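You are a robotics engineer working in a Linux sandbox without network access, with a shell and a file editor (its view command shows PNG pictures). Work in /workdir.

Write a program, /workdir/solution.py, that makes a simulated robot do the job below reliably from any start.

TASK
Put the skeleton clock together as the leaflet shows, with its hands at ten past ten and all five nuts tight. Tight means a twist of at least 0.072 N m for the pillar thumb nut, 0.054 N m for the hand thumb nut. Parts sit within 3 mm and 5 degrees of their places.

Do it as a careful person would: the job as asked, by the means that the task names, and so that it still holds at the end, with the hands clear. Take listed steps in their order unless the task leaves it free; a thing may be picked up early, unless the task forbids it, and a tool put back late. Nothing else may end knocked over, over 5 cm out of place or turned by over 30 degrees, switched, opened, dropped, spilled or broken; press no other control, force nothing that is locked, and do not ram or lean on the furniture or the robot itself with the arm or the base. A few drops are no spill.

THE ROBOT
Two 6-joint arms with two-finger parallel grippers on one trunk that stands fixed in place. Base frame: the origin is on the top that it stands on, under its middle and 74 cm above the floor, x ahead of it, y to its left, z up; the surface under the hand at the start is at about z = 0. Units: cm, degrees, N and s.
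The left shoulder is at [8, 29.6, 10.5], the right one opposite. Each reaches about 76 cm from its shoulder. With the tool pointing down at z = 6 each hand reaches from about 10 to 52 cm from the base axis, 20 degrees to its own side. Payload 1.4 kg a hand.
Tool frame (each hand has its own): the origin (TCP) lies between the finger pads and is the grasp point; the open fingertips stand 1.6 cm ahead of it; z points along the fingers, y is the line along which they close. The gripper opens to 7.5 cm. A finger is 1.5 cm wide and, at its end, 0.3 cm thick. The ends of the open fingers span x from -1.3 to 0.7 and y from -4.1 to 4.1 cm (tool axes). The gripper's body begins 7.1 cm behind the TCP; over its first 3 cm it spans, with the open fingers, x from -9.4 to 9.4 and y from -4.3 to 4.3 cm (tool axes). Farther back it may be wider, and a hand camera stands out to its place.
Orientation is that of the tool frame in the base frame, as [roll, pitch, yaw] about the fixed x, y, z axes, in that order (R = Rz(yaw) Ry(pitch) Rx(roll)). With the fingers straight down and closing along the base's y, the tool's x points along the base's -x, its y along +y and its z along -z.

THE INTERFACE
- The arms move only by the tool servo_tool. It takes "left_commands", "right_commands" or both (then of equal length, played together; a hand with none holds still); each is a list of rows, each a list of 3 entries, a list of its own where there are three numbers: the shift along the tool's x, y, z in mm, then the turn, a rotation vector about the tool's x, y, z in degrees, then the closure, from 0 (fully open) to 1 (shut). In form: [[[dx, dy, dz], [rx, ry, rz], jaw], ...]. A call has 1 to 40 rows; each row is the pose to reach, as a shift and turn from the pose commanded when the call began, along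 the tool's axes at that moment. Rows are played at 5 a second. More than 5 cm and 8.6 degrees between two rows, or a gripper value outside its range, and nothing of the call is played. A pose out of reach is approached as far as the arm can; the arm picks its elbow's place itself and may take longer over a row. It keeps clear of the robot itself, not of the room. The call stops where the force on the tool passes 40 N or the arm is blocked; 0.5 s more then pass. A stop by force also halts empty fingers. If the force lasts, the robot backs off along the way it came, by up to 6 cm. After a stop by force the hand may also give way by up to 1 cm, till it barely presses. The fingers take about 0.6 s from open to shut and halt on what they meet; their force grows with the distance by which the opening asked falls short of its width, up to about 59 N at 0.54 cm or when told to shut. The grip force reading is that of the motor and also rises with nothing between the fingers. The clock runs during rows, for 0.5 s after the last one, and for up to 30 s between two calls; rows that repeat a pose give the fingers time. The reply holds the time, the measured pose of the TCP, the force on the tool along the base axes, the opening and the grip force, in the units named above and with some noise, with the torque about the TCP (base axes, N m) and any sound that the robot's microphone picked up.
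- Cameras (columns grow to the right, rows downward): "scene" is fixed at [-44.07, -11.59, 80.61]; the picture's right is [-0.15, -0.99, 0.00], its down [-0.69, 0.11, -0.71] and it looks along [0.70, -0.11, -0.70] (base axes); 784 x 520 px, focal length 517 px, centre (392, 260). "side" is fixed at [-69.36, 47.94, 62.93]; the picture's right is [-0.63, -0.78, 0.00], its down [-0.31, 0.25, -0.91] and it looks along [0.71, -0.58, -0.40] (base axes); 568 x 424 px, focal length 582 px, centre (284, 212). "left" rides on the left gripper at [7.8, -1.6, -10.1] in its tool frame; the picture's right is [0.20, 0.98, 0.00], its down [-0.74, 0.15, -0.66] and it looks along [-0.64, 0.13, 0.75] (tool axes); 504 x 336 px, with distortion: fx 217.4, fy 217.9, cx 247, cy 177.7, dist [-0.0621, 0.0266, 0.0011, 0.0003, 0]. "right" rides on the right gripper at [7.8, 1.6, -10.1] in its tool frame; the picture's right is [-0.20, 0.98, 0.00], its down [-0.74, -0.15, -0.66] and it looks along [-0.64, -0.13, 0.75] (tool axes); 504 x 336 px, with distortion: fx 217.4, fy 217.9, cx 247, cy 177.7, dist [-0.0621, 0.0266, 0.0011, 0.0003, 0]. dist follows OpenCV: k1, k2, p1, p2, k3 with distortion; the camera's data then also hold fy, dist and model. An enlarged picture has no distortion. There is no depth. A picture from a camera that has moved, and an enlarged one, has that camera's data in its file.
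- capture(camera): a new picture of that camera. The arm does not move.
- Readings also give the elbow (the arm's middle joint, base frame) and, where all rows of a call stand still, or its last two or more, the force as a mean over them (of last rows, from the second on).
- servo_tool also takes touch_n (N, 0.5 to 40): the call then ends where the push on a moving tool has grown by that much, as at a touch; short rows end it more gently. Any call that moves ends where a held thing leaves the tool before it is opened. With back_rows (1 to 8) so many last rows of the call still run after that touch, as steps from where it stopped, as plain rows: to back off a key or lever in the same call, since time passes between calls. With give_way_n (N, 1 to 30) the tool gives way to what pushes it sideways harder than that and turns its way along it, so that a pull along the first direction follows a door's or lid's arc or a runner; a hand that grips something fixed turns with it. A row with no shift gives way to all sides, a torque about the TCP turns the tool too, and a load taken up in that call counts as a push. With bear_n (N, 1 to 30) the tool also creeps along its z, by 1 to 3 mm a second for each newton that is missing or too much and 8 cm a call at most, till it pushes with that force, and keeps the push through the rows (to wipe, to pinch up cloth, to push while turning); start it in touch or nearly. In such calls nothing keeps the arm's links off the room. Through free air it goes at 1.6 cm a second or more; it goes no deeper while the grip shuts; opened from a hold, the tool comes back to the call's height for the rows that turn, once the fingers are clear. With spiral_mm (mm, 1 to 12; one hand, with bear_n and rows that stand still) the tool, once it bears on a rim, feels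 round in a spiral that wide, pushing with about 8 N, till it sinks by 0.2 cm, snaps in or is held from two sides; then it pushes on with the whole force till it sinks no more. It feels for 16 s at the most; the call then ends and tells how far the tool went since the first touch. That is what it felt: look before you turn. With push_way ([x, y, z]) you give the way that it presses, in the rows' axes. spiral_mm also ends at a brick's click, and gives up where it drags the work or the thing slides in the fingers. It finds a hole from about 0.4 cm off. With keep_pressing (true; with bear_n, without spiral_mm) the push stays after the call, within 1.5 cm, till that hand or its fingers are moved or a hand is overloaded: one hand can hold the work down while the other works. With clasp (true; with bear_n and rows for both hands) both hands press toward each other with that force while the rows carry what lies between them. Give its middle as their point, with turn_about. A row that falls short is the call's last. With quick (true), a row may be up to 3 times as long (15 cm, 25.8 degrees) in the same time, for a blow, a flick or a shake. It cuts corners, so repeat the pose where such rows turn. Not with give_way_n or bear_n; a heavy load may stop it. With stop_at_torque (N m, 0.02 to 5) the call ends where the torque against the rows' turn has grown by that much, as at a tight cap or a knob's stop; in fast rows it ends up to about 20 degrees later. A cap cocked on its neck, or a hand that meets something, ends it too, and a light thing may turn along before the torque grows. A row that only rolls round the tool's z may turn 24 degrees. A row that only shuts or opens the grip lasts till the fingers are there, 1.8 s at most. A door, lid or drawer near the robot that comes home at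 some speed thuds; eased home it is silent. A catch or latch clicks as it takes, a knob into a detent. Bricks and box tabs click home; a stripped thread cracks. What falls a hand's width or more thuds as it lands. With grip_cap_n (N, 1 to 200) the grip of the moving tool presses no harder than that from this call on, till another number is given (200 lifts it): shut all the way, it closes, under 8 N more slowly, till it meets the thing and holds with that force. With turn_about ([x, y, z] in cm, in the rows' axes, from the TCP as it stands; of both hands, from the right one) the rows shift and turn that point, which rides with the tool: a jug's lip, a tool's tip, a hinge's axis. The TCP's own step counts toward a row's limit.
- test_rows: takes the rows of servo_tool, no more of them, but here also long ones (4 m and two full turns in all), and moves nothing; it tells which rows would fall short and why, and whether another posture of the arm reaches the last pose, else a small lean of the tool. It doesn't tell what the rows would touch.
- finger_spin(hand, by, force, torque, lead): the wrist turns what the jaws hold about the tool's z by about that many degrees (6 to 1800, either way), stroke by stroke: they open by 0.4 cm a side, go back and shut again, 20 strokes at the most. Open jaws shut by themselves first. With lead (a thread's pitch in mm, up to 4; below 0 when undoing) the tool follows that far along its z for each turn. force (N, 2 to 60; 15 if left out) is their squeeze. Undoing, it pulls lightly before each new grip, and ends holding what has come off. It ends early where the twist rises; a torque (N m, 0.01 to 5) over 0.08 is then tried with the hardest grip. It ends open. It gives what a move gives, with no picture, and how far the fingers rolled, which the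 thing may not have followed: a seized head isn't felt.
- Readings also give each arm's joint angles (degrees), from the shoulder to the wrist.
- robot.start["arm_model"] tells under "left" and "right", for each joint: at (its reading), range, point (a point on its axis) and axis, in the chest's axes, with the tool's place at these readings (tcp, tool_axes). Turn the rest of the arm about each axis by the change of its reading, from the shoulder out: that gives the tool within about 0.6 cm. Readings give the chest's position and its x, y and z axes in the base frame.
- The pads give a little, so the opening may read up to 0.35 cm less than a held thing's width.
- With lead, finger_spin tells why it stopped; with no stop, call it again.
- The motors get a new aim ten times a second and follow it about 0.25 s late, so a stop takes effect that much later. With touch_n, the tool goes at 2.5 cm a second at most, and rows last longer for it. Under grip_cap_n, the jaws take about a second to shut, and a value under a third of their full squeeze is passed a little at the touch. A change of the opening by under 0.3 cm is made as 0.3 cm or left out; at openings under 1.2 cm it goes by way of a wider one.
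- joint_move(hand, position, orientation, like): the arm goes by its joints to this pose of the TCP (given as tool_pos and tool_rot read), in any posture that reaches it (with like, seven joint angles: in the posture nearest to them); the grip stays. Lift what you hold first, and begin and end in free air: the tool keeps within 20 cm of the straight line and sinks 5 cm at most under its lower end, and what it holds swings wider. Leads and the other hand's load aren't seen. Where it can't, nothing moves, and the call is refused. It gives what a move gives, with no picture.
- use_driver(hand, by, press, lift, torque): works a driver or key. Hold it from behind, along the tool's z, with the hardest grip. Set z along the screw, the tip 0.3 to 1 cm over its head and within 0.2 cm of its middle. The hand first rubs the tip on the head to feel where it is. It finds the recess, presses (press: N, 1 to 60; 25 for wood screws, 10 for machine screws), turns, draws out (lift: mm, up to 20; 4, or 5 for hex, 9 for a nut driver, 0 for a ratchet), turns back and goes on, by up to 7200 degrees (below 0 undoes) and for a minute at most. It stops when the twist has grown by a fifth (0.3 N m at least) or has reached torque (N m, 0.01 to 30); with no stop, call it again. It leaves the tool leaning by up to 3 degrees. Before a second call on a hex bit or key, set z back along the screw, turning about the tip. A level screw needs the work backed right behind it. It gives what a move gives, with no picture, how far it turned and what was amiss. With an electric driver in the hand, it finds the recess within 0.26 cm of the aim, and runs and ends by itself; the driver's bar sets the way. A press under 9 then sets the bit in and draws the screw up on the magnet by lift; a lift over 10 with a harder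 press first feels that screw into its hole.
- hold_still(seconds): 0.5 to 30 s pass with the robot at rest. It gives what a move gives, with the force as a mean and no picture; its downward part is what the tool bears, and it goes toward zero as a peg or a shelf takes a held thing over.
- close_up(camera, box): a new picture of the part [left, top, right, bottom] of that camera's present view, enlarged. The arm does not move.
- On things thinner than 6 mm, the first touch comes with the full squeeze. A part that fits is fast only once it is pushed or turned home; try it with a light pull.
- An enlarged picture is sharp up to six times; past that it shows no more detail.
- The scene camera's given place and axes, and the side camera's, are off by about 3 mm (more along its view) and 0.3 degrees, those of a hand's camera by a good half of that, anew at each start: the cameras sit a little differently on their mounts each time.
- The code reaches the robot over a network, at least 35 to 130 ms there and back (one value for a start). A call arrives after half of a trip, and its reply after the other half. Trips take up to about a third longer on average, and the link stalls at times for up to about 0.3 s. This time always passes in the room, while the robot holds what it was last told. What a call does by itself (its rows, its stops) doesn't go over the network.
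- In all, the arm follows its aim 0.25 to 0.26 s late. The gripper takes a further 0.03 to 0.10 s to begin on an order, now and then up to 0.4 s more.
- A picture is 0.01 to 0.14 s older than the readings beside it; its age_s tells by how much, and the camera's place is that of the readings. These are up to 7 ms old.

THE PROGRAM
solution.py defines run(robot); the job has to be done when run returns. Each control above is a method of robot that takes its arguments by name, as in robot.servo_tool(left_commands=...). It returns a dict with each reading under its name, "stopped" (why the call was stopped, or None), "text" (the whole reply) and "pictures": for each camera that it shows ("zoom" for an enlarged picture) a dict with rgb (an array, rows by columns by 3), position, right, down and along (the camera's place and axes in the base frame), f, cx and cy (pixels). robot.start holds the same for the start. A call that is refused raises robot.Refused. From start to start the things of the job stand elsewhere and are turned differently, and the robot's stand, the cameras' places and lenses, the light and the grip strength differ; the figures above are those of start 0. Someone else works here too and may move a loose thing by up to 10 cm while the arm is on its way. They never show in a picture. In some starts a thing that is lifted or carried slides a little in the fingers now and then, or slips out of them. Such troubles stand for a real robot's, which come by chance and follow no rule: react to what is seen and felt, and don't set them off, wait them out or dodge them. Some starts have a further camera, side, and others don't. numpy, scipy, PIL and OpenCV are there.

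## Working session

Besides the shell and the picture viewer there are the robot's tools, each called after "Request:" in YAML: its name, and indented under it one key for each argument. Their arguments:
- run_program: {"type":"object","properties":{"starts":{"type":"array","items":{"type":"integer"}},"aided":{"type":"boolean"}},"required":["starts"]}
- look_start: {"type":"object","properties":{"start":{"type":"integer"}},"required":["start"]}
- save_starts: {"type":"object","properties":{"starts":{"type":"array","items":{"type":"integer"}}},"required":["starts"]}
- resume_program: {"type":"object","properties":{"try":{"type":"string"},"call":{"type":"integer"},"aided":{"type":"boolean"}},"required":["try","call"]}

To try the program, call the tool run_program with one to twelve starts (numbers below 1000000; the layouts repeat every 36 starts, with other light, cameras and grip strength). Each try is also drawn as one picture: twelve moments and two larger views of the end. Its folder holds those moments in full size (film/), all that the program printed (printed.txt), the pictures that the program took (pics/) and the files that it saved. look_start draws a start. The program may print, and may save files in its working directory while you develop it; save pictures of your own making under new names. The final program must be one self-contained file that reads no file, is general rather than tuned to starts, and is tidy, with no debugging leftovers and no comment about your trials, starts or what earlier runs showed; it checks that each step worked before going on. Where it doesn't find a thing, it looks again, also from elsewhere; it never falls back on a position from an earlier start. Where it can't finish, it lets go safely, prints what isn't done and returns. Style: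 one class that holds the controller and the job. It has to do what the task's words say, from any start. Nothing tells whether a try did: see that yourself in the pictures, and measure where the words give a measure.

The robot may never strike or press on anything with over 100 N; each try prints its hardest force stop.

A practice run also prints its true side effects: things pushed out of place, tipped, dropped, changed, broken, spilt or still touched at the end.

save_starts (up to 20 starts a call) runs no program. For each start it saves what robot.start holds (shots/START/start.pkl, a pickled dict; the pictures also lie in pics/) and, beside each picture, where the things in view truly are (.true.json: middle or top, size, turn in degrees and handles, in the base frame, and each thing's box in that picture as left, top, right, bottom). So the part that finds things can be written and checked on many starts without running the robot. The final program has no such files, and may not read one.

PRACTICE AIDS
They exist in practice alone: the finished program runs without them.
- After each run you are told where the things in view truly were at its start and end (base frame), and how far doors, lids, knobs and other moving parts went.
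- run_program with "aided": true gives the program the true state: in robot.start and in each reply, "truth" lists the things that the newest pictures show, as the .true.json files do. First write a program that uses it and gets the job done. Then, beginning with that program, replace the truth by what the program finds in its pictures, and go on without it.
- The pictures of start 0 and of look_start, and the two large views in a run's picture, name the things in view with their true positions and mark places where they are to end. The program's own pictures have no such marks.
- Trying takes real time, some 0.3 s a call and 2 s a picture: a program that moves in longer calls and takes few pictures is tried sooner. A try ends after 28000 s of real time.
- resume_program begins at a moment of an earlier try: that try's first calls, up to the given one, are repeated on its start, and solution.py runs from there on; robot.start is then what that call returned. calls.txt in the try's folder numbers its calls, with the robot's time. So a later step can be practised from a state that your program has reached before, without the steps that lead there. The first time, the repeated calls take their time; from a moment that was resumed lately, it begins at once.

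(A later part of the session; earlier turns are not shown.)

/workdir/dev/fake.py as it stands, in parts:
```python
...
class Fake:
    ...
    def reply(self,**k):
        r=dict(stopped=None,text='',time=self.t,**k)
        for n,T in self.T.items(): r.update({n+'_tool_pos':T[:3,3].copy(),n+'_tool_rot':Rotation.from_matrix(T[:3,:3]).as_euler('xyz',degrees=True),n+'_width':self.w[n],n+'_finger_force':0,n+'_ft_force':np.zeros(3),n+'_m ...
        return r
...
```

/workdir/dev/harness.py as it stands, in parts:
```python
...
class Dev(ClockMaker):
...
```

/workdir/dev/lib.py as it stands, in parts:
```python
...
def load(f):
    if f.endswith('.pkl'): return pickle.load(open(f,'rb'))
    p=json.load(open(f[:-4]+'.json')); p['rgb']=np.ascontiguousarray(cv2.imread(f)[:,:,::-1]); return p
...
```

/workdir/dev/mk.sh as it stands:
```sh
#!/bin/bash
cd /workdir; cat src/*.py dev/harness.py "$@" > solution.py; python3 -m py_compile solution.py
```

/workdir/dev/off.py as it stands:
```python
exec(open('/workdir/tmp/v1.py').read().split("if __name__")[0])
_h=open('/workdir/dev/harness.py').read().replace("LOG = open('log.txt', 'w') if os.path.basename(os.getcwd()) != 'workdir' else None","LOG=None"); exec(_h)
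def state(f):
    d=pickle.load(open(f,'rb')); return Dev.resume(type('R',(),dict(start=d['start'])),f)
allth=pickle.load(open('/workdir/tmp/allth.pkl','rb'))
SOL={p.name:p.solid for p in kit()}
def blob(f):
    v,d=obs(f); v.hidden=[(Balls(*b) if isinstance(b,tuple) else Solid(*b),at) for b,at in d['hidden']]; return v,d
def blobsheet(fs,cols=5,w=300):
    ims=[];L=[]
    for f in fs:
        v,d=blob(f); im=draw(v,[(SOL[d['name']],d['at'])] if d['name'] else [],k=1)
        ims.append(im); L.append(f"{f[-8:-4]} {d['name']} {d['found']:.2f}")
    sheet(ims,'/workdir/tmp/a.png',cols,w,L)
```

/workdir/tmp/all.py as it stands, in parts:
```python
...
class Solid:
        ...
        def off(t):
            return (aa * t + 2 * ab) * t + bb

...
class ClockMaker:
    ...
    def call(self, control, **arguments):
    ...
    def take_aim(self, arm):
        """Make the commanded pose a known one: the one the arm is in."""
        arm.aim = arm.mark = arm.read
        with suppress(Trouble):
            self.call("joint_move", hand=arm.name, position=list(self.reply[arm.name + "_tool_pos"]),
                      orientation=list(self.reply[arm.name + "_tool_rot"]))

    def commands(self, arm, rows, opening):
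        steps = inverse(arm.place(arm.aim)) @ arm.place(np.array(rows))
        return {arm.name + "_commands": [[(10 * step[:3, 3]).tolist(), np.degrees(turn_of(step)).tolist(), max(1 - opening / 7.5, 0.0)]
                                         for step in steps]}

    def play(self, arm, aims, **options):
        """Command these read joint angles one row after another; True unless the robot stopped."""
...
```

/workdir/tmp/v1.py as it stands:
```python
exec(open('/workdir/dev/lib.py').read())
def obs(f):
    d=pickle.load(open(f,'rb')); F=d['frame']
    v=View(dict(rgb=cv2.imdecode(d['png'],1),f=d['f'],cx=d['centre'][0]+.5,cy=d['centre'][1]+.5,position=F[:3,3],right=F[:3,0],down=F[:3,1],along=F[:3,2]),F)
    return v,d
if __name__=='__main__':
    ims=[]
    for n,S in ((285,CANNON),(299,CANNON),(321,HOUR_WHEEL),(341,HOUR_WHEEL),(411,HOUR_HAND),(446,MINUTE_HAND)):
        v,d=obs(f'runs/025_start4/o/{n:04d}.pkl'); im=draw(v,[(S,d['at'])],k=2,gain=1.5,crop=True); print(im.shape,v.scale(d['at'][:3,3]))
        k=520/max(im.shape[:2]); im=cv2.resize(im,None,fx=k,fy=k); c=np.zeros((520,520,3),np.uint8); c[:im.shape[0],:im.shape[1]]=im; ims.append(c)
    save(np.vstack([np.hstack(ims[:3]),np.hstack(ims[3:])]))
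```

```bash
cd /workdir; L=runs/042_start65/log.txt; grep -n "plan\|TROUBLE\|RESULT\|span" $L | sed 's/ c[0-9]*\]/]/; s/  */ /g' | cut -c1-190 | tail -48
```

```text
979:[1248 t2414] TROUBLE the fingers do not get to the minute wheel
1025:[1297 t2420] plan minute wheel 1.2 left True [23.79 -0.1 8.32] 16.0 [-77.46 8.13 28.95 -52.67 -4.73 -11.62] [-58.35 12.48 4.87 -30.89 -9.02 -28.05]
1039:[1311 t2449] TROUBLE the fingers do not get to the minute wheel
1055:[1330 t2455] plan minute wheel 1.34 left False [36. 6. 0.] 7.5 [-76.5 15.57 19.62 -42.28 0.78 16.64] [-38.75 30.8 -0.75 -36.6 -1.8 -5.86]
1069:[1345 t2486] TROUBLE the fingers do not get to the minute wheel
1114:[1393 t2492] plan minute wheel 1.2 right True [23.79 -0.1 8.32] 24.0 [ 77.5 -1.21 40.46 -63.12 0.13 -2.89] [ 57.29 5.31 14.46 -41.97 9.15 18. ]
1143:[1426 t2544] RESULT minute wheel [-0.02 -0.03 -0.1 0.09 0.37 0. ]
1145:[1426 t2544] plan cannon pinion 0.86 left True [24.54 2.28 8.32] 16.0 [ -4.4 -20.03 51.23 -44.97 4.99 18.98] [-55.53 8.25 7.24 -30.86 -1.85 -1.79]
1159:[1441 t2575] TROUBLE the fingers do not get to the cannon pinion
1178:[1463 t2581] plan cannon pinion 0.86 left True [24.54 2.28 8.32] 16.0 [ -3.97 -18.73 50.63 -43.96 8.5 32.79] [-55.53 8.25 7.24 -30.86 -1.85 -1.79]
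1192:[1477 t2605] TROUBLE the fingers do not get to the cannon pinion
1199:[1487 t2612] plan cannon pinion 0.86 left False [12. 3. 0.] 7.5 [ -3.05 -10.56 44.46 -40.05 -0. 2.24] [-76.9 6.78 26.96 -41.15 -1.09 2.27]
1219:[1512 t2659] plan cannon pinion 0.86 left True [24.54 2.28 8.32] 16.0 [-75.4 2.28 31.95 -50.1 -1.11 1.11] [-55.53 8.25 7.24 -30.86 -1.85 -1.79]
1235:[1528 t2685] TROUBLE the fingers do not get to the cannon pinion
1269:[1565 t2691] plan cannon pinion 0.86 left True [24.54 2.28 8.32] 16.0 [-75.53 2.75 32.02 -50.17 -5.34 -13.81] [-55.53 8.25 7.24 -30.86 -1.85 -1.79]
1283:[1580 t2719] TROUBLE the fingers do not get to the cannon pinion
1311:[1611 t2725] plan cannon pinion 0.86 left False [12. -3. 0.] 7.5 [-74.78 10.05 23.08 -40.25 0.49 14.37] [-79.05 18.93 11.78 -38.15 -0.81 4.4 ]
1325:[1625 t2755] TROUBLE the fingers do not get to the cannon pinion
1359:[1662 t2761] plan cannon pinion 0.86 right True [24.54 2.28 8.32] 24.0 [ 77.77 2.8 33.23 -59.89 -0.35 -4.01] [ 59.64 9.71 6.76 -39.96 2.25 1.9 ]
1386:[1693 t2812] RESULT cannon pinion [-0.01 -0.04 -0.03 0.2 0.3 -0. ]
1388:[1693 t2812] plan hour wheel 1.7 left True [24.53 2.28 8.82] 16.0 [ -3.72 -1.67 37.95 -50.9 0.78 3.86] [-55.07 9.11 7.46 -29.53 -9.82 -31.43]
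1442:[1749 t2893] TROUBLE the hour wheel does not go onto its pin
1447:[1760 t2912] plan hour wheel 1.7 right True [24.54 2.29 8.82] 16.0 [ 49.75 40.73 -17.67 -38.14 3.96 9.81] [ 59.86 17.5 -2.8 -30.22 1.83 1.81]
1454:[1769 t2934] TROUBLE the hour wheel is not where it was
1461:[1783 t2945] plan hour wheel 1.7 right True [24.55 2.28 8.82] 16.0 [ 49.57 40.03 -15.99 -39.3 -0.1 -4.46] [ 59.83 17.49 -2.77 -30.23 1.86 1.86]
1505:[1837 t3025] TROUBLE the hour wheel does not go onto its pin
1510:[1849 t3044] plan hour wheel 1.7 right True [24.54 2.27 8.82] 16.0 [ 78.34 7.12 30.16 -53.19 0.43 -3.29] [ 60.07 17.58 -2.91 -29.79 -2.3 -12.78]
1543:[1885 t3085] RESULT hour wheel [ 0.08 0.02 -0.1 0.48 0.17 -0. ]
1545:[1885 t3085] plan dial 2.4 right True [24.58 2.25 7.4 ] 16.0 [-17.11 -17.95 50.14 -37.36 14.48 65.88] [ 63.91 30.18 -20.39 -17.09 -12.77 -61.01]
1583:[1926 t3140] RESULT dial [-0. -0.01 -0.1 -0.09 0.03 0.05]
1585:[1926 t3140] plan hour hand 1.9 right True [24.53 2.23 10.22] 16.0 [ -2.02 44.61 -21.8 -33.41 -10.58 -41.4 ] [ 59.41 18.03 -5.92 -25.9 8.63 26.5 ]
1624:[1972 t3203] RESULT hour hand [ 0.07 0.13 -0.06 0.06 0.43 -0.75]
1626:[1972 t3203] plan minute hand 1.4 right True [24.5 2.22 11.02] 16.0 [-19.07 47.72 -27.14 -34.29 5.36 19.96] [ 60.44 19. -9.25 -21.07 -9.65 -42.54]
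1655:[2004 t3249] RESULT minute hand [ 0.01 -0.01 0.02 -0.32 0.44 0.68]
1657:[2004 t3249] plan hand nut 1.3 right True [24.5 2.21 11.82] 16.0 [ 15.49 36.97 -9.59 -42.18 0.47 -0.39] [ 59.77 17.5 -8.77 -24.31 1.9 1.93]
1681:[2031 t3285] RESULT hand nut [ 0.01 0. 0.57 -0.11 -0.09 0. ]
1682:[2031 t3285] span left [ 0. 495. 260.]
1689:[2047 t3319] TROUBLE the hand nut does not get tight
1690:[2051 t3324] span left [ 0. 495. 260.]
1701:[2074 t3374] TROUBLE the hand nut does not get tight
1702:[2078 t3380] span left [ 0. 495. 260.]
1708:[2090 t3402] TROUBLE the hand nut does not get tight
1709:[2094 t3408] span left [ 0. 495. 260.]
1724:[2123 t3463] TROUBLE the hand nut does not get tight
1725:[2127 t3468] span left [ 0. 495. 260.]
1731:[2139 t3491] TROUBLE the hand nut does not get tight
1732:[2143 t3496] span left [ 0. 495. 260.]
1747:[2174 t3546] TROUBLE the hand nut does not get tight
```

```bash
cd /workdir; cat > tmp/g3.py <<'E'
import pickle,glob,sys
exec(open('dev/off.py').read())
np.set_printoptions(precision=1,suppress=True,linewidth=200,floatmode='fixed')
for s in sys.argv[1:]:
    print(s)
    for f in sorted(glob.glob(f'runs/042_start{s}/state_*.pkl'),key=lambda f:int(f.split('_')[-1][:-4])):
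        d=pickle.load(open(f,'rb')); print(f.split('_')[-1][:-4].rjust(5),*[str(np.degrees(a['aim']-a['read'])).ljust(34)+str(np.degrees(a['band'][0]-a['band'][1])/2).ljust(34)+'|' for a in d['A']])
E
python3 tmp/g3.py 65 52 66 | cut -c1-160; grep -c joint_move runs/042_start65/calls.txt; grep -i "refus" runs/042_start*/calls.txt | head
```

```text
65
  141 [-0.0  0.1 -0.4 -0.7  0.3 -0.6]   [ 0.0 -0.1 -0.3  0.1  0.0  0.0]   | [-0.1  1.0 -1.2  0.1  0.5 -0.5]   [ 0.0 -0.1 -0.3  0.1  0.0  0.0]   |
  179 [-0.0 -1.0 -1.0  1.0  0.5 -0.4]   [-0.2 -0.4 -0.3 -0.1 -0.0  0.0]   | [-0.3 -0.1  0.4 -1.0  0.7 -0.5]   [ 0.0 -0.1 -0.3  0.1  0.0  0.0]   |
  213 [ 0.2  0.5 -0.7  0.7 -0.5 -0.4]   [-0.2 -0.1 -0.3 -0.1  0.1  0.1]   | [-0.5 -0.1  0.2 -0.8  0.8 -0.2]   [ 0.0 -0.1 -0.3  0.1  0.0  0.0]   |
  250 [ 0.1 -0.2 -0.5  0.7 -0.5 -0.5]   [-0.2 -0.1 -0.3 -0.1  0.1  0.1]   | [-0.1 -1.2 -0.7  0.1  0.3  0.5]   [-0.0 -0.2 -0.2 -0.1 -0.1  0.1]   |
  269 [-0.3 -0.5 -0.0 -0.4 -0.6 -0.9]   [-0.2 -0.1 -0.3 -0.1  0.1  0.1]   | [-0.8 -0.3 -0.7  0.6  0.7  0.7]   [-0.0 -0.2 -0.2 -0.1 -0.1  0.1]   |
  273 [ 0.1  1.1 -0.6  0.7  0.5 -0.7]   [-0.2 -0.1 -0.3 -0.1  0.1  0.1]   | [-1.1 -0.3 -0.5  0.6  0.9  0.9]   [-0.0 -0.2 -0.2 -0.1 -0.1  0.1]   |
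  293 [-0.2 -1.2 -1.2  1.1  0.4 -0.1]   [-0.1 -0.4 -0.0 -0.2 -0.0  0.1]   | [-0.2  0.5 -0.0  0.9 -0.0  0.4]   [-0.0 -0.2 -0.2 -0.1 -0.1  0.1]   |
  394 [ 0.2 -0.4 -1.0 -0.7 -0.3  0.7]   [-0.1 -0.4 -0.0 -0.2 -0.0  0.1]   | [ 0.5  0.7  0.1 -0.2 -0.7  0.3]   [-0.0 -0.0 -0.4  0.0 -0.1  0.1]   |
  398 [ 0.1 -0.4 -0.8 -0.6 -0.3  0.6]   [-0.1 -0.4 -0.0 -0.2 -0.0  0.1]   | [-0.4 -0.9  0.8 -1.1  0.9 -0.6]   [-0.0 -0.0 -0.4  0.0 -0.1  0.1]   |
  435 [-1.3 -0.7  0.6 -0.6 -0.1  1.3]   [-0.1 -0.4 -0.0 -0.2 -0.0  0.1]   | [-0.2 -0.5  0.0  0.3  0.3  0.3]   [-0.0  0.0 -0.3 -0.0  0.2  0.2]   |
  439 [-0.8 -0.8  0.9 -0.4  1.0 -0.3]   [-0.1 -0.4 -0.0 -0.2 -0.0  0.1]   | [-0.3 -0.4  0.2  0.2  0.4  0.4]   [-0.0  0.0 -0.3 -0.0  0.2  0.2]   |
  458 [-0.1  1.2 -2.1  1.3  0.3 -0.5]   [-0.0 -0.6 -0.2  0.1  0.0 -0.0]   | [-0.1 -0.5  0.5  0.1  0.3  0.3]   [-0.0  0.0 -0.3 -0.0  0.2  0.2]   |
  478 [-0.2 -0.5  0.4 -0.2 -0.4 -0.4]   [-0.0 -0.6 -0.2  0.1  0.0 -0.0]   | [ 0.2 -0.9 -0.9  0.8  0.4  0.5]   [-0.0 -0.0 -0.3  0.0  0.2  0.1]   |
  498 [-0.2 -0.1  0.9 -0.1  0.6  0.5]   [-0.0 -0.6 -0.2  0.1  0.0 -0.0]   | [-0.1 -1.6 -0.8  0.4  0.5  0.5]   [-0.0 -0.0 -0.4  0.1  0.1  0.2]   |
  553 [ 0.7 -0.3  0.3  0.4 -0.9 -1.0]   [-0.1 -0.6 -0.0 -0.0 -0.0  0.1]   | [-0.1  1.0 -0.8  0.3  0.4  0.6]   [ 0.0 -0.2 -0.3 -0.0  0.0  0.1]   |
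  586 [-0.1 -1.1 -1.1  0.8 -0.5 -0.2]   [-0.1 -0.2 -0.2 -0.0 -0.1  0.2]   | [-0.5  0.1  0.3  0.5  0.7  0.2]   [ 0.0 -0.2 -0.3 -0.0  0.0  0.1]   |
  652 [-0.1  0.2 -0.2  0.5 -0.3 -0.3]   [-0.1 -0.2 -0.2 -0.0 -0.1  0.2]   | [-0.3  0.8 -0.8  0.5  0.4  0.4]   [-0.0 -0.6 -0.2 -0.1 -0.1  0.1]   |
  770 [ 0.2 -0.9 -0.8  0.6 -0.5 -0.4]   [-0.0 -0.5 -0.1 -0.0 -0.1  0.1]   | [ 1.1 -0.4  0.2  0.3 -0.5 -0.8]   [-0.0 -0.6 -0.2 -0.1 -0.1  0.1]   |
  936 [ 0.5 -0.9 -0.8 -0.8  0.1 -1.0]   [-0.0 -0.5 -0.1 -0.0 -0.1  0.1]   | [-0.1 -0.9 -1.1  0.7  0.3  0.3]   [ 0.1 -0.1 -0.7 -0.0  0.0 -0.2]   |
 1054 [ 0.5 -0.9 -0.8 -0.7  0.1 -1.0]   [-0.0 -0.5 -0.1 -0.0 -0.1  0.1]   | [-0.2 -1.3 -0.9  0.4 -0.5  0.5]   [ 0.0 -0.2 -0.2  0.0  0.0  0.2]   |
 1158 [ 0.5 -0.9 -0.9 -0.7  0.1 -1.0]   [-0.0 -0.5 -0.1 -0.0 -0.1  0.1]   | [-0.0  1.2 -1.0  0.6 -0.5  0.5]   [-0.1 -0.3 -0.2 -0.1  0.1  0.2]   |
 1426 [ 0.9 -0.6 -1.1 -0.3  0.3 -1.5]   [-0.2 -0.3  0.5 -0.4  0.6  0.0]   | [-0.2  0.8 -0.6  0.3  0.4  0.5]   [-0.0 -0.4 -0.4  0.0 -0.0  0.1]   |
 1693 [ 0.7 -1.1 -1.2 -0.3 -0.3 -0.4]   [ 0.3 -0.5  0.5 -0.3  0.6  0.1]   | [-0.2  1.2 -1.8  1.2  0.5  0.7]   [ 0.0 -0.4 -0.2 -0.1 -0.2  0.1]   |
 1885 [ 0.9 -0.7 -0.7 -1.8  0.2 -1.3]   [ 0.2 -1.1  0.5 -0.4  0.8  0.1]   | [-0.1  1.0 -1.4  0.8 -0.5  0.4]   [ 0.0 -0.2 -0.3 -0.1 -0.1  0.1]   |
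 1926 [ 0.8 -0.8 -0.5 -1.6  0.3 -1.3]   [ 0.2 -1.1  0.5 -0.4  0.8  0.1]   | [-0.0  1.1 -1.0  0.5  0.4  0.6]   [-0.0 -0.5 -0.5  0.3 -0.2  0.3]   |
 1972 [ 1.0 -0.8 -0.4 -1.5  0.1 -1.4]   [ 0.2 -1.1  0.5 -0.4  0.8  0.1]   | [-0.0  1.1 -1.3  0.8 -0.4  0.4]   [-0.1 -0.2 -0.6  0.2  0.1  0.1]   |
 2004 [ 1.0 -0.9 -0.4 -1.5  0.1 -1.4]   [ 0.2 -1.1  0.5 -0.4  0.8  0.1]   | [-0.0  0.8 -0.7  0.4 -0.7  0.3]   [ 0.0 -0.2 -0.2 -0.0 -0.1  0.1]   |
52
  163 [ 0.0 -0.2 -1.1 -0.4  0.8 -0.4]   [ 0.0 -0.1 -0.3  0.1  0.0  0.0]   | [ 0.4  0.1  0.4  0.8 -0.5  0.2]   [ 0.0 -0.1 -0.3  0.1  0.0  0.0]   |
  168 [-0.6  0.9 -1.2  0.7  1.0 -0.6]   [ 0.0 -0.1 -0.3  0.1  0.0  0.0]   | [-0.8 -0.3  0.5 -0.9  0.8 -0.4]   [ 0.0 -0.1 -0.3  0.1  0.0  0.0]   |
  246 [ 0.6 -0.3 -0.8  0.4  0.3 -0.7]   [-0.0 -0.4 -0.3  0.1 -0.1 -0.0]   | [-0.3 -0.8  0.7  0.3 -0.1  0.1]   [ 0.0 -0.1 -0.3  0.1  0.0  0.0]   |
  251 [ 0.6 -0.4  0.9 -0.5  0.9  0.4]   [-0.0 -0.4 -0.3  0.1 -0.1 -0.0]   | [-0.7 -0.5 -0.2 -0.1  0.1 -0.0]   [ 0.0 -0.1 -0.3  0.1  0.0  0.0]   |
  385 [-0.2 -1.2 -1.3  0.7  0.6  0.1]   [ 0.1 -0.1 -0.5 -0.2 -0.0  0.0]   | [-0.7 -0.4  0.4 -0.3  0.4 -0.1]   [ 0.0 -0.1 -0.3  0.1  0.0  0.0]   |
  423 [ 0.2  0.6 -1.1  0.8 -0.5 -0.4]   [ 0.1 -0.5 -0.3 -0.2  0.1  0.0]   | [-0.4 -0.4  0.5 -0.5  0.2 -0.3]   [ 0.0 -0.1 -0.3  0.1  0.0  0.0]   |
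  463 [ 0.7 -0.2  0.3  0.6  0.1  0.0]   [ 0.1 -0.5 -0.3 -0.2  0.1  0.0]   | [-0.2  1.1 -1.3  0.5  0.0  0.7]   [-0.2 -0.5 -0.5 -0.1 -0.3  0.7]   |
  494 [-0.2 -1.0 -1.0  0.6  0.6 -0.4]   [ 0.1 -0.4 -0.2 -0.2 -0.0 -0.1]   | [-1.4 -0.2  0.3  0.1  0.9  0.0]   [-0.2 -0.5 -0.5 -0.1 -0.3  0.7]   |
  524 [-0.0  1.3 -1.0  0.7  0.6 -0.3]   [ 0.0 -0.3 -0.5  0.1  0.1 -0.0]   | [-1.1 -0.2  0.3 -0.1  0.7 -0.1]   [-0.2 -0.5 -0.5 -0.1 -0.3  0.7]   |
  565 [ 0.7 -0.3  0.3  0.6 -0.9 -0.8]   [ 0.0 -0.3 -0.5  0.1  0.1 -0.0]   | [-0.2  1.1 -1.3  0.5 -0.8 -0.0]   [-0.2 -0.7 -0.7 -0.3 -0.3  0.9]   |
  825 [-0.3 -1.1 -1.0  0.5  0.4  0.5]   [ 0.0 -0.2 -0.5  0.0 -0.0 -0.0]   | [-0.3 -0.2  0.2 -0.5  0.3 -0.5]   [-0.3 -0.4 -0.2 -0.3 -0.4  0.8]   |
  962 [ 0.1 -0.2  0.0 -0.2  0.1 -0.2]   [ 0.0 -0.2 -0.5  0.0 -0.0 -0.0]   | [ 0.0 -1.5 -0.9  0.5  0.1  0.6]   [-0.2 -0.3 -0.5 -0.1 -0.2  0.4]   |
66
  163 [-0.3 -0.4  0.5 -0.7  0.8 -0.2]   [ 0.0 -0.1 -0.3  0.1  0.0  0.0]   | [-0.6 -0.6  0.6  0.6  0.7 -0.3]   [ 0.0 -0.1 -0.3  0.1  0.0  0.0]   |
  168 [ 0.2  0.9 -0.3  0.0  0.8  0.7]   [ 0.0 -0.1 -0.3  0.1  0.0  0.0]   | [ 0.3  0.5 -0.2 -0.9 -0.4  0.6]   [ 0.0 -0.1 -0.3  0.1  0.0  0.0]   |
  201 [ 0.0 -0.5 -1.7  0.7 -0.5 -0.1]   [-0.1 -0.1 -0.5 -0.2  0.0  0.0]   | [ 0.1  0.4 -0.1 -0.6 -0.3  0.5]   [ 0.0 -0.1 -0.3  0.1  0.0  0.0]   |
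  241 [ 0.0  0.9 -1.8  0.6  0.6  0.5]   [-0.1 -0.1 -0.5 -0.2  0.0  0.0]   | [-0.1  0.5  0.8 -0.4 -0.1  0.4]   [ 0.0 -0.6  0.5 -0.7 -0.1 -0.1]   |
  274 [-0.2 -0.9 -1.5  0.7 -0.3  0.5]   [ 0.1  0.1 -0.6  0.1 -0.0  0.0]   | [-0.9 -0.6  1.0 -0.0  0.2  0.2]   [ 0.0 -0.6  0.5 -0.7 -0.1 -0.1]   |
  309 [ 0.2 -1.5 -0.9  0.4  0.3  0.4]   [-0.1 -0.3 -0.3  0.1 -0.1 -0.1]   | [-0.9 -0.4  0.7 -0.0  0.4  0.3]   [ 0.0 -0.6  0.5 -0.7 -0.1 -0.1]   |
  342 [-0.0 -1.3 -1.1  0.5  0.4  0.3]   [ 0.0 -0.1 -0.6  0.1 -0.0 -0.1]   | [-0.9 -0.4  0.7 -0.1  0.4  0.3]   [ 0.0 -0.6  0.5 -0.7 -0.1 -0.1]   |
  410 [-0.1  0.7 -0.8  0.6 -0.4 -0.6]   [-0.1 -0.1 -0.4  0.0  0.2  0.1]   | [-0.9 -0.3  0.7 -0.2  0.5  0.4]   [ 0.0 -0.6  0.5 -0.7 -0.1 -0.1]   |
  550 [-0.0 -0.8 -1.0  0.8  0.5  0.2]   [-0.1 -0.3 -0.5  0.0  0.1  0.0]   | [-1.0 -0.2  0.6  0.1  0.3  0.2]   [ 0.0 -0.6  0.5 -0.7 -0.1 -0.1]   |
  721 [-0.3 -0.5  0.1  0.3 -0.3 -0.3]   [-0.1 -0.3 -0.5  0.0  0.1  0.0]   | [ 0.1  1.3 -0.8  0.9 -0.4  0.2]   [-0.3 -0.6  0.5 -0.5  0.1 -0.3]   |
  869 [-0.2 -1.2 -1.0  0.6  0.4  0.5]   [-0.1 -0.3 -0.5  0.0  0.1  0.0]   | [-0.2 -1.4  0.4  0.3  0.4  0.4]   [ 0.1 -0.5  0.0 -0.3 -0.1 -0.0]   |
 1000 [-0.1 -1.3 -0.8  0.3 -0.6  0.5]   [-0.0 -0.4 -0.3 -0.0 -0.0 -0.1]   | [-0.1 -1.1 -0.0  1.0  0.5  0.9]   [ 0.1 -0.5  0.0 -0.3 -0.1 -0.0]   |
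 1037 [ 0.1 -0.2 -1.9  0.7  0.4 -0.1]   [-0.0 -0.0 -0.6  0.2  0.0  0.0]   | [-0.1 -1.2  0.1  0.9  0.5  0.9]   [ 0.1 -0.5  0.0 -0.3 -0.1 -0.0]   |
 1069 [ 0.2  1.2 -1.4  0.8  0.4 -0.6]   [ 0.0  0.2 -0.5  0.0  0.0 -0.1]   | [-0.1 -1.2  0.1  0.9  0.5  0.9]   [ 0.1 -0.5  0.0 -0.3 -0.1 -0.0]   |
 1110 [ 0.0  0.6 -1.0  0.6  0.5 -0.4]   [ 0.0 -0.2 -0.2 -0.0  0.0 -0.0]   | [-0.1 -1.2  0.1  0.9  0.5  0.9]   [ 0.1 -0.5  0.0 -0.3 -0.1 -0.0]   |
 1216 [ 0.2 -1.0 -1.2  0.9 -0.6 -0.6]   [-0.0 -0.3 -0.3 -0.1 -0.1 -0.0]   | [-0.1 -0.9 -0.1  0.6 -0.3 -0.6]   [ 0.5 -1.3  0.5 -0.8 -0.1  0.9]   |
 1262 [ 0.1 -0.2 -0.3  0.7 -0.5 -0.2]   [-0.0 -0.3 -0.3 -0.1 -0.1 -0.0]   | [-0.3  0.7  0.4  1.6 -0.6  0.2]   [ 0.0 -0.7  0.2 -0.5  0.1  0.3]   |
 1313 [ 0.3  1.3 -1.7  1.1 -0.6 -0.4]   [-0.0  0.0 -0.4  0.0  0.0 -0.1]   | [ 0.4  0.9 -0.7  0.9 -0.3  0.1]   [ 0.0 -0.5 -0.1 -0.2  0.0  0.1]   |
 1444 [-0.2  0.7 -0.9  0.5 -0.6  0.5]   [-0.0  0.0 -0.4  0.0  0.0 -0.1]   | [-0.2 -0.1 -0.4  0.6 -0.2 -0.2]   [ 0.0 -0.4 -0.4 -0.0 -0.0  0.1]   |
16
```

```bash
cd /workdir; grep -n "plan cannon" runs/042_start60/log.txt | head -2 | cut -c1-60; awk '/plan cannon/{p=1} p' runs/042_start60/log.txt | grep -v "every row is in\|see \|test_rows" | sed 's/ c[0-9]*\]/]/; s/  */ /g; s/right joints allow.*//; s/left joints allow.*//' | cut -c1-420 | head -50; echo; grep -c test_rows runs/042_start60/log.txt; awk '/plan cannon/{p=1} p' runs/042_start67/log.txt | grep -v "every row is in\|see \|test_rows" | sed 's/ c[0-9]*\]/]/; s/  */ /g; s/right joints allow.*//; s/left joints allow.*//' | cut -c1-330 | head -34
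```

```text
983:[1269 t2238 c283] plan cannon pinion 0.86 left True [29.
1167:[1456 t2253 c288] plan cannon pinion 0.86 left False [1
[1269 t2238] plan cannon pinion 0.86 left True [29.04 19.04 8.32] 12.0 [101.84 -7.1 45.72 -27.43 -3.56 17.04] [-11.42 -7.37 27.01 -24.16 -10.86 112.9 ]
 !! 1272 servo_tool None | time: 2247.6 left hand out of reach, approached as far as the arm can: row 6 (row 6: the arm would meet the robot's body; short by 0.4 cm and 2.0 degrees) 
[1273 t2248] TROUBLE the arm was stopped on its way down
[1456 t2253] plan cannon pinion 0.86 left False [15. 18. 0.] 7.5 [110.5 -17.04 50.58 -27.95 -4.73 38.5 ] [-64.76 -4.56 42.46 -31.96 4.97 -40.75]
 !! 1459 servo_tool None | time: 2273.7 left hand out of reach, approached as far as the arm can: row 6 (row 6: the arm would meet the robot's body; short by 0.3 cm and 2.0 degrees) 
[1460 t2274] TROUBLE the arm was stopped on its way down
[1538 t2279] plan cannon pinion 0.86 left False [15. 18. 0.] 7.5 [ 62.84 -25.71 55.77 -26.93 6.9 -63.5 ] [-64.76 -4.56 42.46 -31.96 4.97 -40.75]
 !! 1542 servo_tool None | time: 2298.0 left hand out of reach, approached as far as the arm can: row 6 (row 6: the arm would meet the robot's body; short by 0.4 cm and 2.0 degrees) 
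[1543 t2299] TROUBLE the arm was stopped on its way down
[1728 t2304] plan cannon pinion 0.86 left False [15. 18. 0.] 7.5 [119.61 -24.86 55.58 -27.21 -6.56 59.66] [-64.76 -4.56 42.46 -31.96 4.97 -40.75]
 !! 1731 servo_tool None | time: 2329.8 left hand out of reach, approached as far as the arm can: row 6 (row 6: the arm would meet the robot's body; short by 0.5 cm and 2.0 degrees) 
[1732 t2331] TROUBLE the arm was stopped on its way down
[1919 t2335] plan cannon pinion 0.86 left False [15. 24. 0.] 37.5 [ 98.21 22.8 30.2 -15.93 -3.61 4.75] [-63.09 18.49 38.15 -22.16 16.48 -22.55]
 !! 1922 servo_tool None | time: 2358.8 left hand out of reach, approached as far as the arm can: row 7 (row 7: the arm would meet the robot's body; short by 0.3 cm and 1.0 degrees) 
[1923 t2360] TROUBLE the arm was stopped on its way down
[2026 t2363] plan cannon pinion 0.86 left False [42. 18. 0.] 7.5 [ 84.24 -30.9 55.18 -28.86 -6.05 -54.8 ] [-21.15 34.47 -10.15 -30.99 -2.89 -24.46]
 !! 2029 servo_tool None | time: 2379.8 left hand out of reach, approached as far as the arm can: row 7 (row 7: the arm would meet the robot's body; short by 0.4 cm and 2.0 degrees) 
[2030 t2381] TROUBLE the arm was stopped on its way down

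721
[864 t1653] plan cannon pinion 0.86 right True [28.25 -7.04 8.32] 32.0 [ 90.47 28.48 1.77 -62.42 0.46 -0.41] [ 50.69 -11.75 29.51 -49.19 -3.85 -7.36]
 !! 868 servo_tool None | time: 1671.0 right hand out of reach, approached as far as the arm can: row 4 (row 4: the arm would meet the robot's body; short by 0.4 cm and 0.0 degrees) 
[869 t1672] TROUBLE the arm was stopped on its way down
[930 t1677] plan cannon pinion 0.86 left True [28.25 -7.04 8.32] 24.0 [-79.21 -47.07 61.54 -28.81 -19.99 -52.83] [-60.77 18.48 -5.35 -37.06 -1.17 -1.43]
 !! 935 servo_tool None | time: 1702.4 left hand out of reach, approached as far as the arm can: row 14 (row 14: the arm would meet the robot's body; short by 0.4 cm and 0.0 degrees) 
[936 t1703] TROUBLE the arm was stopped on its way down
[995 t1709] plan cannon pinion 0.86 right False [ 33. -21. 0.] 37.5 [ 87.38 25.04 8.84 -70.22 11.32 14.05] [ 23.36 -22.76 58.94 -72.9 -4.53 -6.59]
 !! 1000 servo_tool None | time: 1734.0 right hand out of reach, approached as far as the arm can: row 5 (row 5: the arm would meet the robot's body; short by 0.6 cm and 1.0 degrees) 
[1001 t1735] TROUBLE the arm was stopped on its way down
[1062 t1740] plan cannon pinion 0.86 left True [28.25 -7.04 8.32] 16.0 [-94.41 -40.48 59.06 -29.22 11.82 49.06] [-60.87 26.98 -18.55 -24.36 -0.93 -1.47]
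 !! 1066 servo_tool None | time: 1762.7 left hand out of reach, approached as far as the arm can: row 13 (row 13: the arm would meet the robot's body; short by 0.4 cm and 0.0 degrees) 
[1067 t1764] TROUBLE the arm was stopped on its way down
[1154 t1769] plan cannon pinion 0.86 right True [28.25 -7.04 8.32] 32.0 [ 92.28 28.66 0.63 -60.35 -8.17 -14.48] [ 50.69 -11.75 29.51 -49.19 -3.85 -7.36]
 !! 1158 servo_tool None | time: 1791.0 right hand out of reach, approached as far as the arm can: row 7 (row 7: the arm would meet the robot's body; short by 0.4 cm and 2.0 degrees) 
[1159 t1792] TROUBLE the arm was stopped on its way down
[1217 t1798] plan cannon pinion 0.86 left False [18. 0. 0.] 22.5 [-83.22 2.93 39.69 -20.5 -3.78 8.03] [-86.72 30.94 2.23 -17.84 16.08 -45.72]
[1222 t1822] miss [ 0.16 0.15 -1.17]
[1224 t1825] miss [ 0.03 -0.06 -0.75]
[1226 t1827] miss [ 0.05 -0.12 -0.13]
[1227 t1829] width 0.72 48.5
[1235 t1846] set down [-0.09 -0.03 -0.3 ]
[1238 t1850] plan cannon pinion 0.86 left True [28.25 -7.04 8.32] 24.0 [-74.16 -0.77 34.73 -55.23 11.03 27.22] [-60.77 18.48 -5.35 -37.06 -1.17 -1.43]
[1242 t1862] miss [ 0.01 0.01 -1.65]
[1244 t1866] miss [-0.05 0.03 -0.92]
[1246 t1867] miss [-0.02 -0.03 -0.04]
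[1247 t1869] width 0.7 49.8
[1252 t1874] off [ 0.19 -0.37 7.68 0.38 -0.24 -0.66] [-1.8, 2.5, -2.4]
[1255 t1878] off [-0.06 -0.49 5.27 0.02 0.27 -0.55] [2.0, -3.4, 1.5]
[1258 t1882] off [ 0.08 -0.02 4.7 -0.14 -0.01 -0.15] [1.7, -3.3, 2.1]
[1261 t1884] off [ 0.04 0.03 3.68 -0.22 0.02 -0.1 ] [2.4, -2.9, 2.2]
[1264 t1887] off [-0.02 0.02 0.01 -0.19 -0.32 0.28] [0.8, -1.5, 2.0]
[1268 t1890] RESULT cannon pinion [-0.05 0. -0. 0.08 -0.39 -0. ]
[1268 t1890] KEEP 1268
[1268 t1890] plan hour wheel 1.7 right True [28.26 -7.04 8.82] 24.0 [ 79.87 48.88 -32.5 -40.36 -1.25 -4.36] [ 49.96 -4.35 22.23 -41.4 -2.45 -7.07]
```

```bash
cd /workdir; grep -h "as far as" runs/04[0-2]_*/log.txt | sed 's/.*as far as the arm can: //; s/right joints allow.*//; s/left joints allow.*//' | cut -c1-170 | awk 'length>95' | sort | uniq | head -8
cat > dev/e9.py <<'E'
@guard
def run(robot):
    c=Dev(robot); L,R=c.arms
    for a in c.arms: c.take_aim(a)
    def go(arm,q,n=4):
        q=np.radians(q); c.play(arm,list(np.linspace(arm.aim,q,n+1)[1:])+[q,q]); return np.degrees(arm.read-q)
    A,B=np.array([40,-25,0,-20,5,10]),np.array([50,-15,5,-25,-5,-10])
    def probe(t): print(t,go(L,A,8),go(L,B,8))
    q0=np.degrees(L.read); go(L,[q0[0],*A[1:]],10); q0=np.degrees(R.read); go(R,[q0[0],*A[1:]],10)
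    probe('first'); probe('base'); probe('base')
    c.take_aim(R); probe('after joint_move of right')
    def stop():
        q=R.aim+[0,0,0,0,0,-1.0*np.sign(R.aim[5])]
        r=c.call('servo_tool',**c.commands(R,np.linspace(R.aim,q,10)[1:],7.5),touch_n=0.5,stop_at_torque=0.02); R.aim=q; print(r['stopped'])
        if r['stopped']: c.take_aim(R)
        return r['stopped']
    for k in range(3):
        for _ in range(4):
            if stop(): break
        probe('after stop of right')
    stop(); stop(); c.take_aim(L); print(c.reply['text'][:300]); probe('after take_aim'); probe('again')
E
dev/mk.sh dev/e9.py
```

```text
(no output)
```

Request:
run_program:
  starts: [52]

```text
start 52: the program ran to its end; ended at 66 s after 34 calls; force stops 0; side effects: none; picture: runs/044_start52/film.png
truly, at the start (base frame, cm): clock backboard middle [39.0, 2.5, 6.3], turned -86.0 degrees; mainspring barrel middle [21.3, 26.4, 2.1], turned -119.0 degrees; large clock wheel middle [28.2, 48.4, 1.8], turned 0.0 degrees; copper clock wheel middle [22.3, 1.6, 1.9], turned -17.0 degrees; escape wheel middle [43.1, 28.9, 3.2], turned 107.0 degrees; clock anchor middle [12.2, 0.0, 2.2], turned -93.0 degrees; clock front plate middle [31.1, -17.8, 1.2], turned -82.0 degrees; cannon pinion middle [56.8, 25.0, 1.4], turned 19.0 degrees; minute wheel middle [32.2, 16.1, 1.7], turned -91.0 degrees; hour wheel middle [47.8, 16.6, 1.1], turned -109.0 degrees; clock dial middle [29.3, -34.0, 1.3], turned -105.0 degrees; hour hand middle [54.8, -41.8, 0.4], turned 116.0 degrees; minute hand middle [31.9, -45.6, 0.4], turned 83.0 degrees; pillar thumb nut middle [42.7, -17.8, 0.5], turned -130.0 degrees; pillar thumb nut middle [43.5, -13.3, 0.5], turned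 32.0 degrees; pillar thumb nut middle [39.5, -27.6, 0.5], turned 161.0 degrees
truly, at the end (base frame, cm): clock backboard middle [39.0, 2.5, 6.3], turned -86.0 degrees; mainspring barrel middle [21.3, 26.4, 2.1], turned -119.0 degrees; large clock wheel middle [28.2, 48.4, 1.8], turned 0.0 degrees; copper clock wheel middle [22.3, 1.6, 1.9], turned -17.0 degrees; escape wheel middle [43.1, 28.9, 3.2], turned 107.0 degrees; clock anchor middle [12.2, 0.0, 2.2], turned -93.0 degrees; clock front plate middle [31.1, -17.8, 1.2], turned -82.0 degrees; cannon pinion middle [56.8, 25.0, 1.4], turned 19.0 degrees; minute wheel middle [32.2, 16.1, 1.7], turned -91.0 degrees; hour wheel middle [47.8, 16.6, 1.1], turned -109.0 degrees; clock dial middle [29.3, -34.0, 1.3], turned -105.0 degrees; hour hand middle [54.8, -41.8, 0.4], turned 116.0 degrees; minute hand middle [31.9, -45.6, 0.4], turned 83.0 degrees; pillar thumb nut middle [42.7, -17.8, 0.5], turned -130.0 degrees; pillar thumb nut middle [43.5, -13.3, 0.5], turned 32.0 degrees; pillar thumb nut middle [39.5, -27.6, 0.5], turned 161.0 degrees
first [ 0.06  0.39 -0.7   0.14 -0.84 -0.81] [-0.27 -0.43 -0.55  0.85  0.58  0.5 ]
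base [ 0.37  0.21  1.01 -1.01 -0.86 -0.61] [-0.36 -0.39 -0.81  1.07  0.67  0.5 ]
base [ 0.55  0.25  1.08 -1.12 -0.85 -0.6 ] [-0.38 -0.53 -0.39  0.67  0.76  0.52]
after joint_move of right [ 0.19  0.59  0.67 -0.68 -0.42 -0.36] [-0.39 -0.57 -0.53  0.94  0.77  0.36]
stopped in row 3 (right hand): the force on the tool changed by as much as was asked; the commanded pose now lies on the row's line, as far along as the tool got
after stop of right [-0.49  0.2  -0.15  0.28  0.18  0.15] [-0.76 -0.79 -1.36  2.01  1.36  0.74]
stopped in row 3 (right hand): the force on the tool changed by as much as was asked; the commanded pose now lies on the row's line, as far along as the tool got
after stop of right [-1.82  0.29 -1.29  1.35  1.72  0.86] [-1.13 -1.31 -1.7   3.    2.07  1.27]
stopped in row 3 (right hand): the force on the tool changed by as much as was asked; the commanded pose now lies on the row's line, as far along as the tool got
after stop of right [-2.65  0.03 -1.82  2.5   2.81  1.86] [-1.56 -1.87 -2.22  3.99  2.94  1.94]
stopped in row 3 (right hand): the force on the tool changed by as much as was asked; the commanded pose now lies on the row's line, as far along as the tool got
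stopped in row 3 (right hand): the force on the tool changed by as much as was asked; the commanded pose now lies on the row's line, as far along as the tool got
time: 55.6
left_tool_pos: [23.83, 50.13, 25.37]
left_tool_rot: [176.3, 35.0, -141.4]
left_ft_force: [0.2, -1.2, -0.3]
left_moment: [0.06, -0.02, 0.02]
left_width: 7.49
left_finger_force: 0.0
left_joint angles: [-48.4, -16.9, 0.0, 92.8, 69.0, 88.0, -8.0]
left_elbow: [2.19, 25.81, 35.8]
right_tool_pos
after take_aim [ 0.27  0.3   0.81 -0.79 -0.6  -0.31] [-0.49 -0.53 -0.62  0.89  0.85  0.78]
again [ 0.15  0.56  0.71 -0.78 -0.35 -0.42] [-0.4  -0.67 -0.46  0.69  0.71  0.65]
done
```

```bash
cd /workdir; grep -h "servo_tool.*short" runs/0[34]*/log.txt | sed 's/.*time: [0-9.]* //; s/right joints allow.*//; s/left joints allow.*//' | cut -c1-220 | awk '{print length, $0}' | sort -rn | awk 'NR%12==1' | head -12; cat tmp/ed.py; grep -n "balks\|fumbles" src/30_shapes.py; cat tmp/t5.py | head -40
```

```text
151 right hand out of reach, approached as far as the arm can: row 11 (row 11: joint 4 at its end (1 is at the shoulder); short by 0.4 cm and 0.0 degrees) 
144 left hand out of reach, approached as far as the arm can: row 10 (row 10: the arm would meet the robot's body; short by 0.5 cm and 0.0 degrees) 
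143 right hand out of reach, approached as far as the arm can: row 1 (row 1: the arm would meet the robot's body; short by 1.5 cm and 1.0 degrees) 
142 left hand out of reach, approached as far as the arm can: row 6 (row 6: the arm would meet the robot's body; short by 0.3 cm and 1.0 degrees) 
142 left hand out of reach, approached as far as the arm can: row 2 (row 2: the arm would meet the robot's body; short by 0.4 cm and 0.0 degrees) 
140 right hand out of reach, approached as far as the arm can: row 3 (row 3: the arm would meet the other arm; short by 0.7 cm and 0.0 degrees) 
139 left hand out of reach, approached as far as the arm can: row 1 (row 1: the arm would meet the other arm; short by 0.4 cm and 1.0 degrees) 
def sub(f,old,new):
    p='/workdir/src/'+f; s=open(p).read(); assert s.count(old)==1,(f,old[:60],s.count(old)); open(p,'w').write(s.replace(old,new))
def swap(f,name,new):
    import re
    p='/workdir/src/'+f; s=open(p).read()
    m=re.search(r'^    def '+name+r'\(.*?(?=^    def |^    # -----|\Z)',s,re.S|re.M); assert m,(f,name)
    tail='\n' if m.end()<len(s) else ''
    open(p,'w').write(s[:m.start()]+(new.strip('\n')+'\n'+tail if new else '')+s[m.end():])
131:        self.seated, self.tight, self.near, self.likeness, self.fumbles, self.balks = False, False, None, 1.0, 0, 0
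exec(open('/workdir/dev/fake.py').read())
os.makedirs('/workdir/tmp/w',exist_ok=True); os.chdir('/workdir/tmp/w')
s=int(sys.argv[1])
st=pickle.load(open(f'/workdir/shots/{s}/start.pkl','rb')); st['truth']=allth[s]; c=Dev(Fake(st))
c.find_room(); c.find_peg_board(['scene'])
for a in c.arms: c.park(a)
for a in c.arms: c.calibrate(a); c.park(a)
n=[0]; old=c.scan
def scan(*a):
    n[0]+=1
    if n[0]>2: raise KeyError
    return old(*a)
c.scan=scan
try: c.search(c.parts)
except KeyError: pass
c.cheat(); c.place_walls()
def find(view,solid,at,spread,*a): return at,spread/4+loose(.01,tilt=.1),.9
for p in c.parts: p.sure=True
c.find=find; st0=c.stroke
def stroke(a,*k):
    a.band*=0; a.landing=None; st0(a,*k)
c.stroke=stroke; c.recognise=lambda *a:[]
for p in c.parts[:7]:
    c.robot.grip=p.width
    c.keep()
    if p.twist:
        for k in range(2):
            try: c.advance(p)
            except Trouble as e: print('T',e); c.recover()
    else: c.fit_part(p)
p=c.parts[10]; c.robot.grip=p.width; a,h,at=c.plan(p); c.make_way(a); c.pick(a,p,h); c.recover()
try: c.find_board_again()
except Trouble as e: print(e)
```

```bash
cd /workdir; for n in 1272 1459 1542 1922; do sed -n "$((n-2)),$((n+1))p" runs/042_start60/calls.txt | tr '\n' ';'; echo; done; for n in 868 935 1066 1221; do sed -n "$((n-2)),$((n+1))p" runs/042_start67/calls.txt | tr '\n' ';'; echo; done; grep -h "test_rows.*short" runs/042_start60/log.txt | sed 's/.*would fall short: //' | cut -c1-200 | awk 'NR%40==1' | head -12; grep -n "KEPT_CLEAR\|^ARM_BASE\|^CAMERA_POST" src/30_shapes.py
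```

```text
1270 2245.6 s servo_tool;1271 2245.7 s close_up;1272 2247.6 s servo_tool;1273 2248.4 s joint_move;
1457 2271.7 s servo_tool;1458 2271.8 s close_up;1459 2273.7 s servo_tool;1460 2274.5 s joint_move;
1540 2296.1 s servo_tool;1541 2296.1 s close_up;1542 2298.0 s servo_tool;1543 2298.8 s joint_move;
1920 2356.6 s servo_tool;1921 2356.7 s close_up;1922 2358.8 s servo_tool;1923 2359.6 s joint_move;
866 1669.5 s servo_tool;867 1669.5 s close_up;868 1671.0 s servo_tool;869 1671.8 s joint_move;
933 1698.8 s servo_tool;934 1698.9 s close_up;935 1702.4 s servo_tool;936 1703.2 s joint_move;
1064 1759.3 s servo_tool;1065 1759.4 s close_up;1066 1762.7 s servo_tool;1067 1763.5 s joint_move;
1219 1818.2 s servo_tool;1220 1818.2 s close_up;1221 1821.7 s servo_tool;1222 1821.7 s close_up;
row 13, 14, 15, 16, 17, 18, 19 (row 13: the arm would meet the robot's body; short by 1.5 cm and 0.0 degrees; no clear posture reaches the last pose from here)
row 11, 12, 13, 14, 15, 16, 17, 18, 19 (row 11: the arm would meet the robot's body; short by 0.4 cm and 4.0 degrees; no clear posture reaches the last pose from here)
row 9, 10, 11, 12, 13, 14, 15, 16, 17, 18, 19 (row 9: the arm would meet the robot's body; short by 0.4 cm and 5.0 degrees; no clear posture reaches the last pose from here)
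row 11, 12, 13, 14, 15, 16, 17, 18, 19 (row 11: the arm would meet the robot's body; short by 0.6 cm and 1.0 degrees; no clear posture reaches the last pose from here)
row 13, 14, 15, 16, 17, 18, 19 (row 13: the arm would meet the robot's body; short by 1.2 cm and 0.0 degrees; no clear posture reaches the last pose from here)
row 10, 11, 12, 13, 14, 15, 16, 17, 18, 19 (row 10: the arm would meet the robot's body; short by 0.5 cm and 1.0 degrees; no clear posture reaches the last pose from here)
row 13, 14, 15, 16, 17, 18, 19 (row 13: the arm would meet the robot's body; short by 1.7 cm and 2.0 degrees; no clear posture reaches the last pose from here)
row 13, 14, 15, 16, 17, 18, 19 (row 13: the arm would meet the robot's body; short by 1.5 cm and 0.0 degrees; no clear posture reaches the last pose from here)
row 4, 5, 6, 7, 8, 9, 10, 11, 12, 13, 14, 15, 16, 17, 18, 19 (row 4: the arm would meet the robot's body; short by 0.9 cm and 15.0 degrees; no clear posture reaches the last pose from here)
row 12, 13, 14, 15, 16, 17, 18, 19 (row 12: the arm would meet the robot's body; short by 0.6 cm and 9.0 degrees; no clear posture reaches the last pose from here)
row 13, 14, 15, 16, 17, 18, 19 (row 13: the arm would meet the robot's body; short by 1.3 cm and 0.0 degrees; no clear posture reaches the last pose from here)
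row 13, 14, 15, 16, 17, 18, 19 (row 13: the arm would meet the robot's body; short by 1.2 cm and 0.0 degrees; no clear posture reaches the last pose from here)
104:ARM_BASE = Solid([tube(0, 20, 5.3, "robot", "")], [bar(-4, 4, -10.2, 10.2, 0, 0.6, "robot", "")])
105:KEPT_CLEAR = Solid([tube(0, 20, 5.9, "robot", "")], [bar(-5.4, 5.4, -12.2, 12.2, 0, 2.5, "robot", "")])
106:CAMERA_POST = Balls(np.array([(0, 0, 1.0), (-11, 0, 66), *np.linspace((0, 0, 3), (-16, 0, 54), 20),
```

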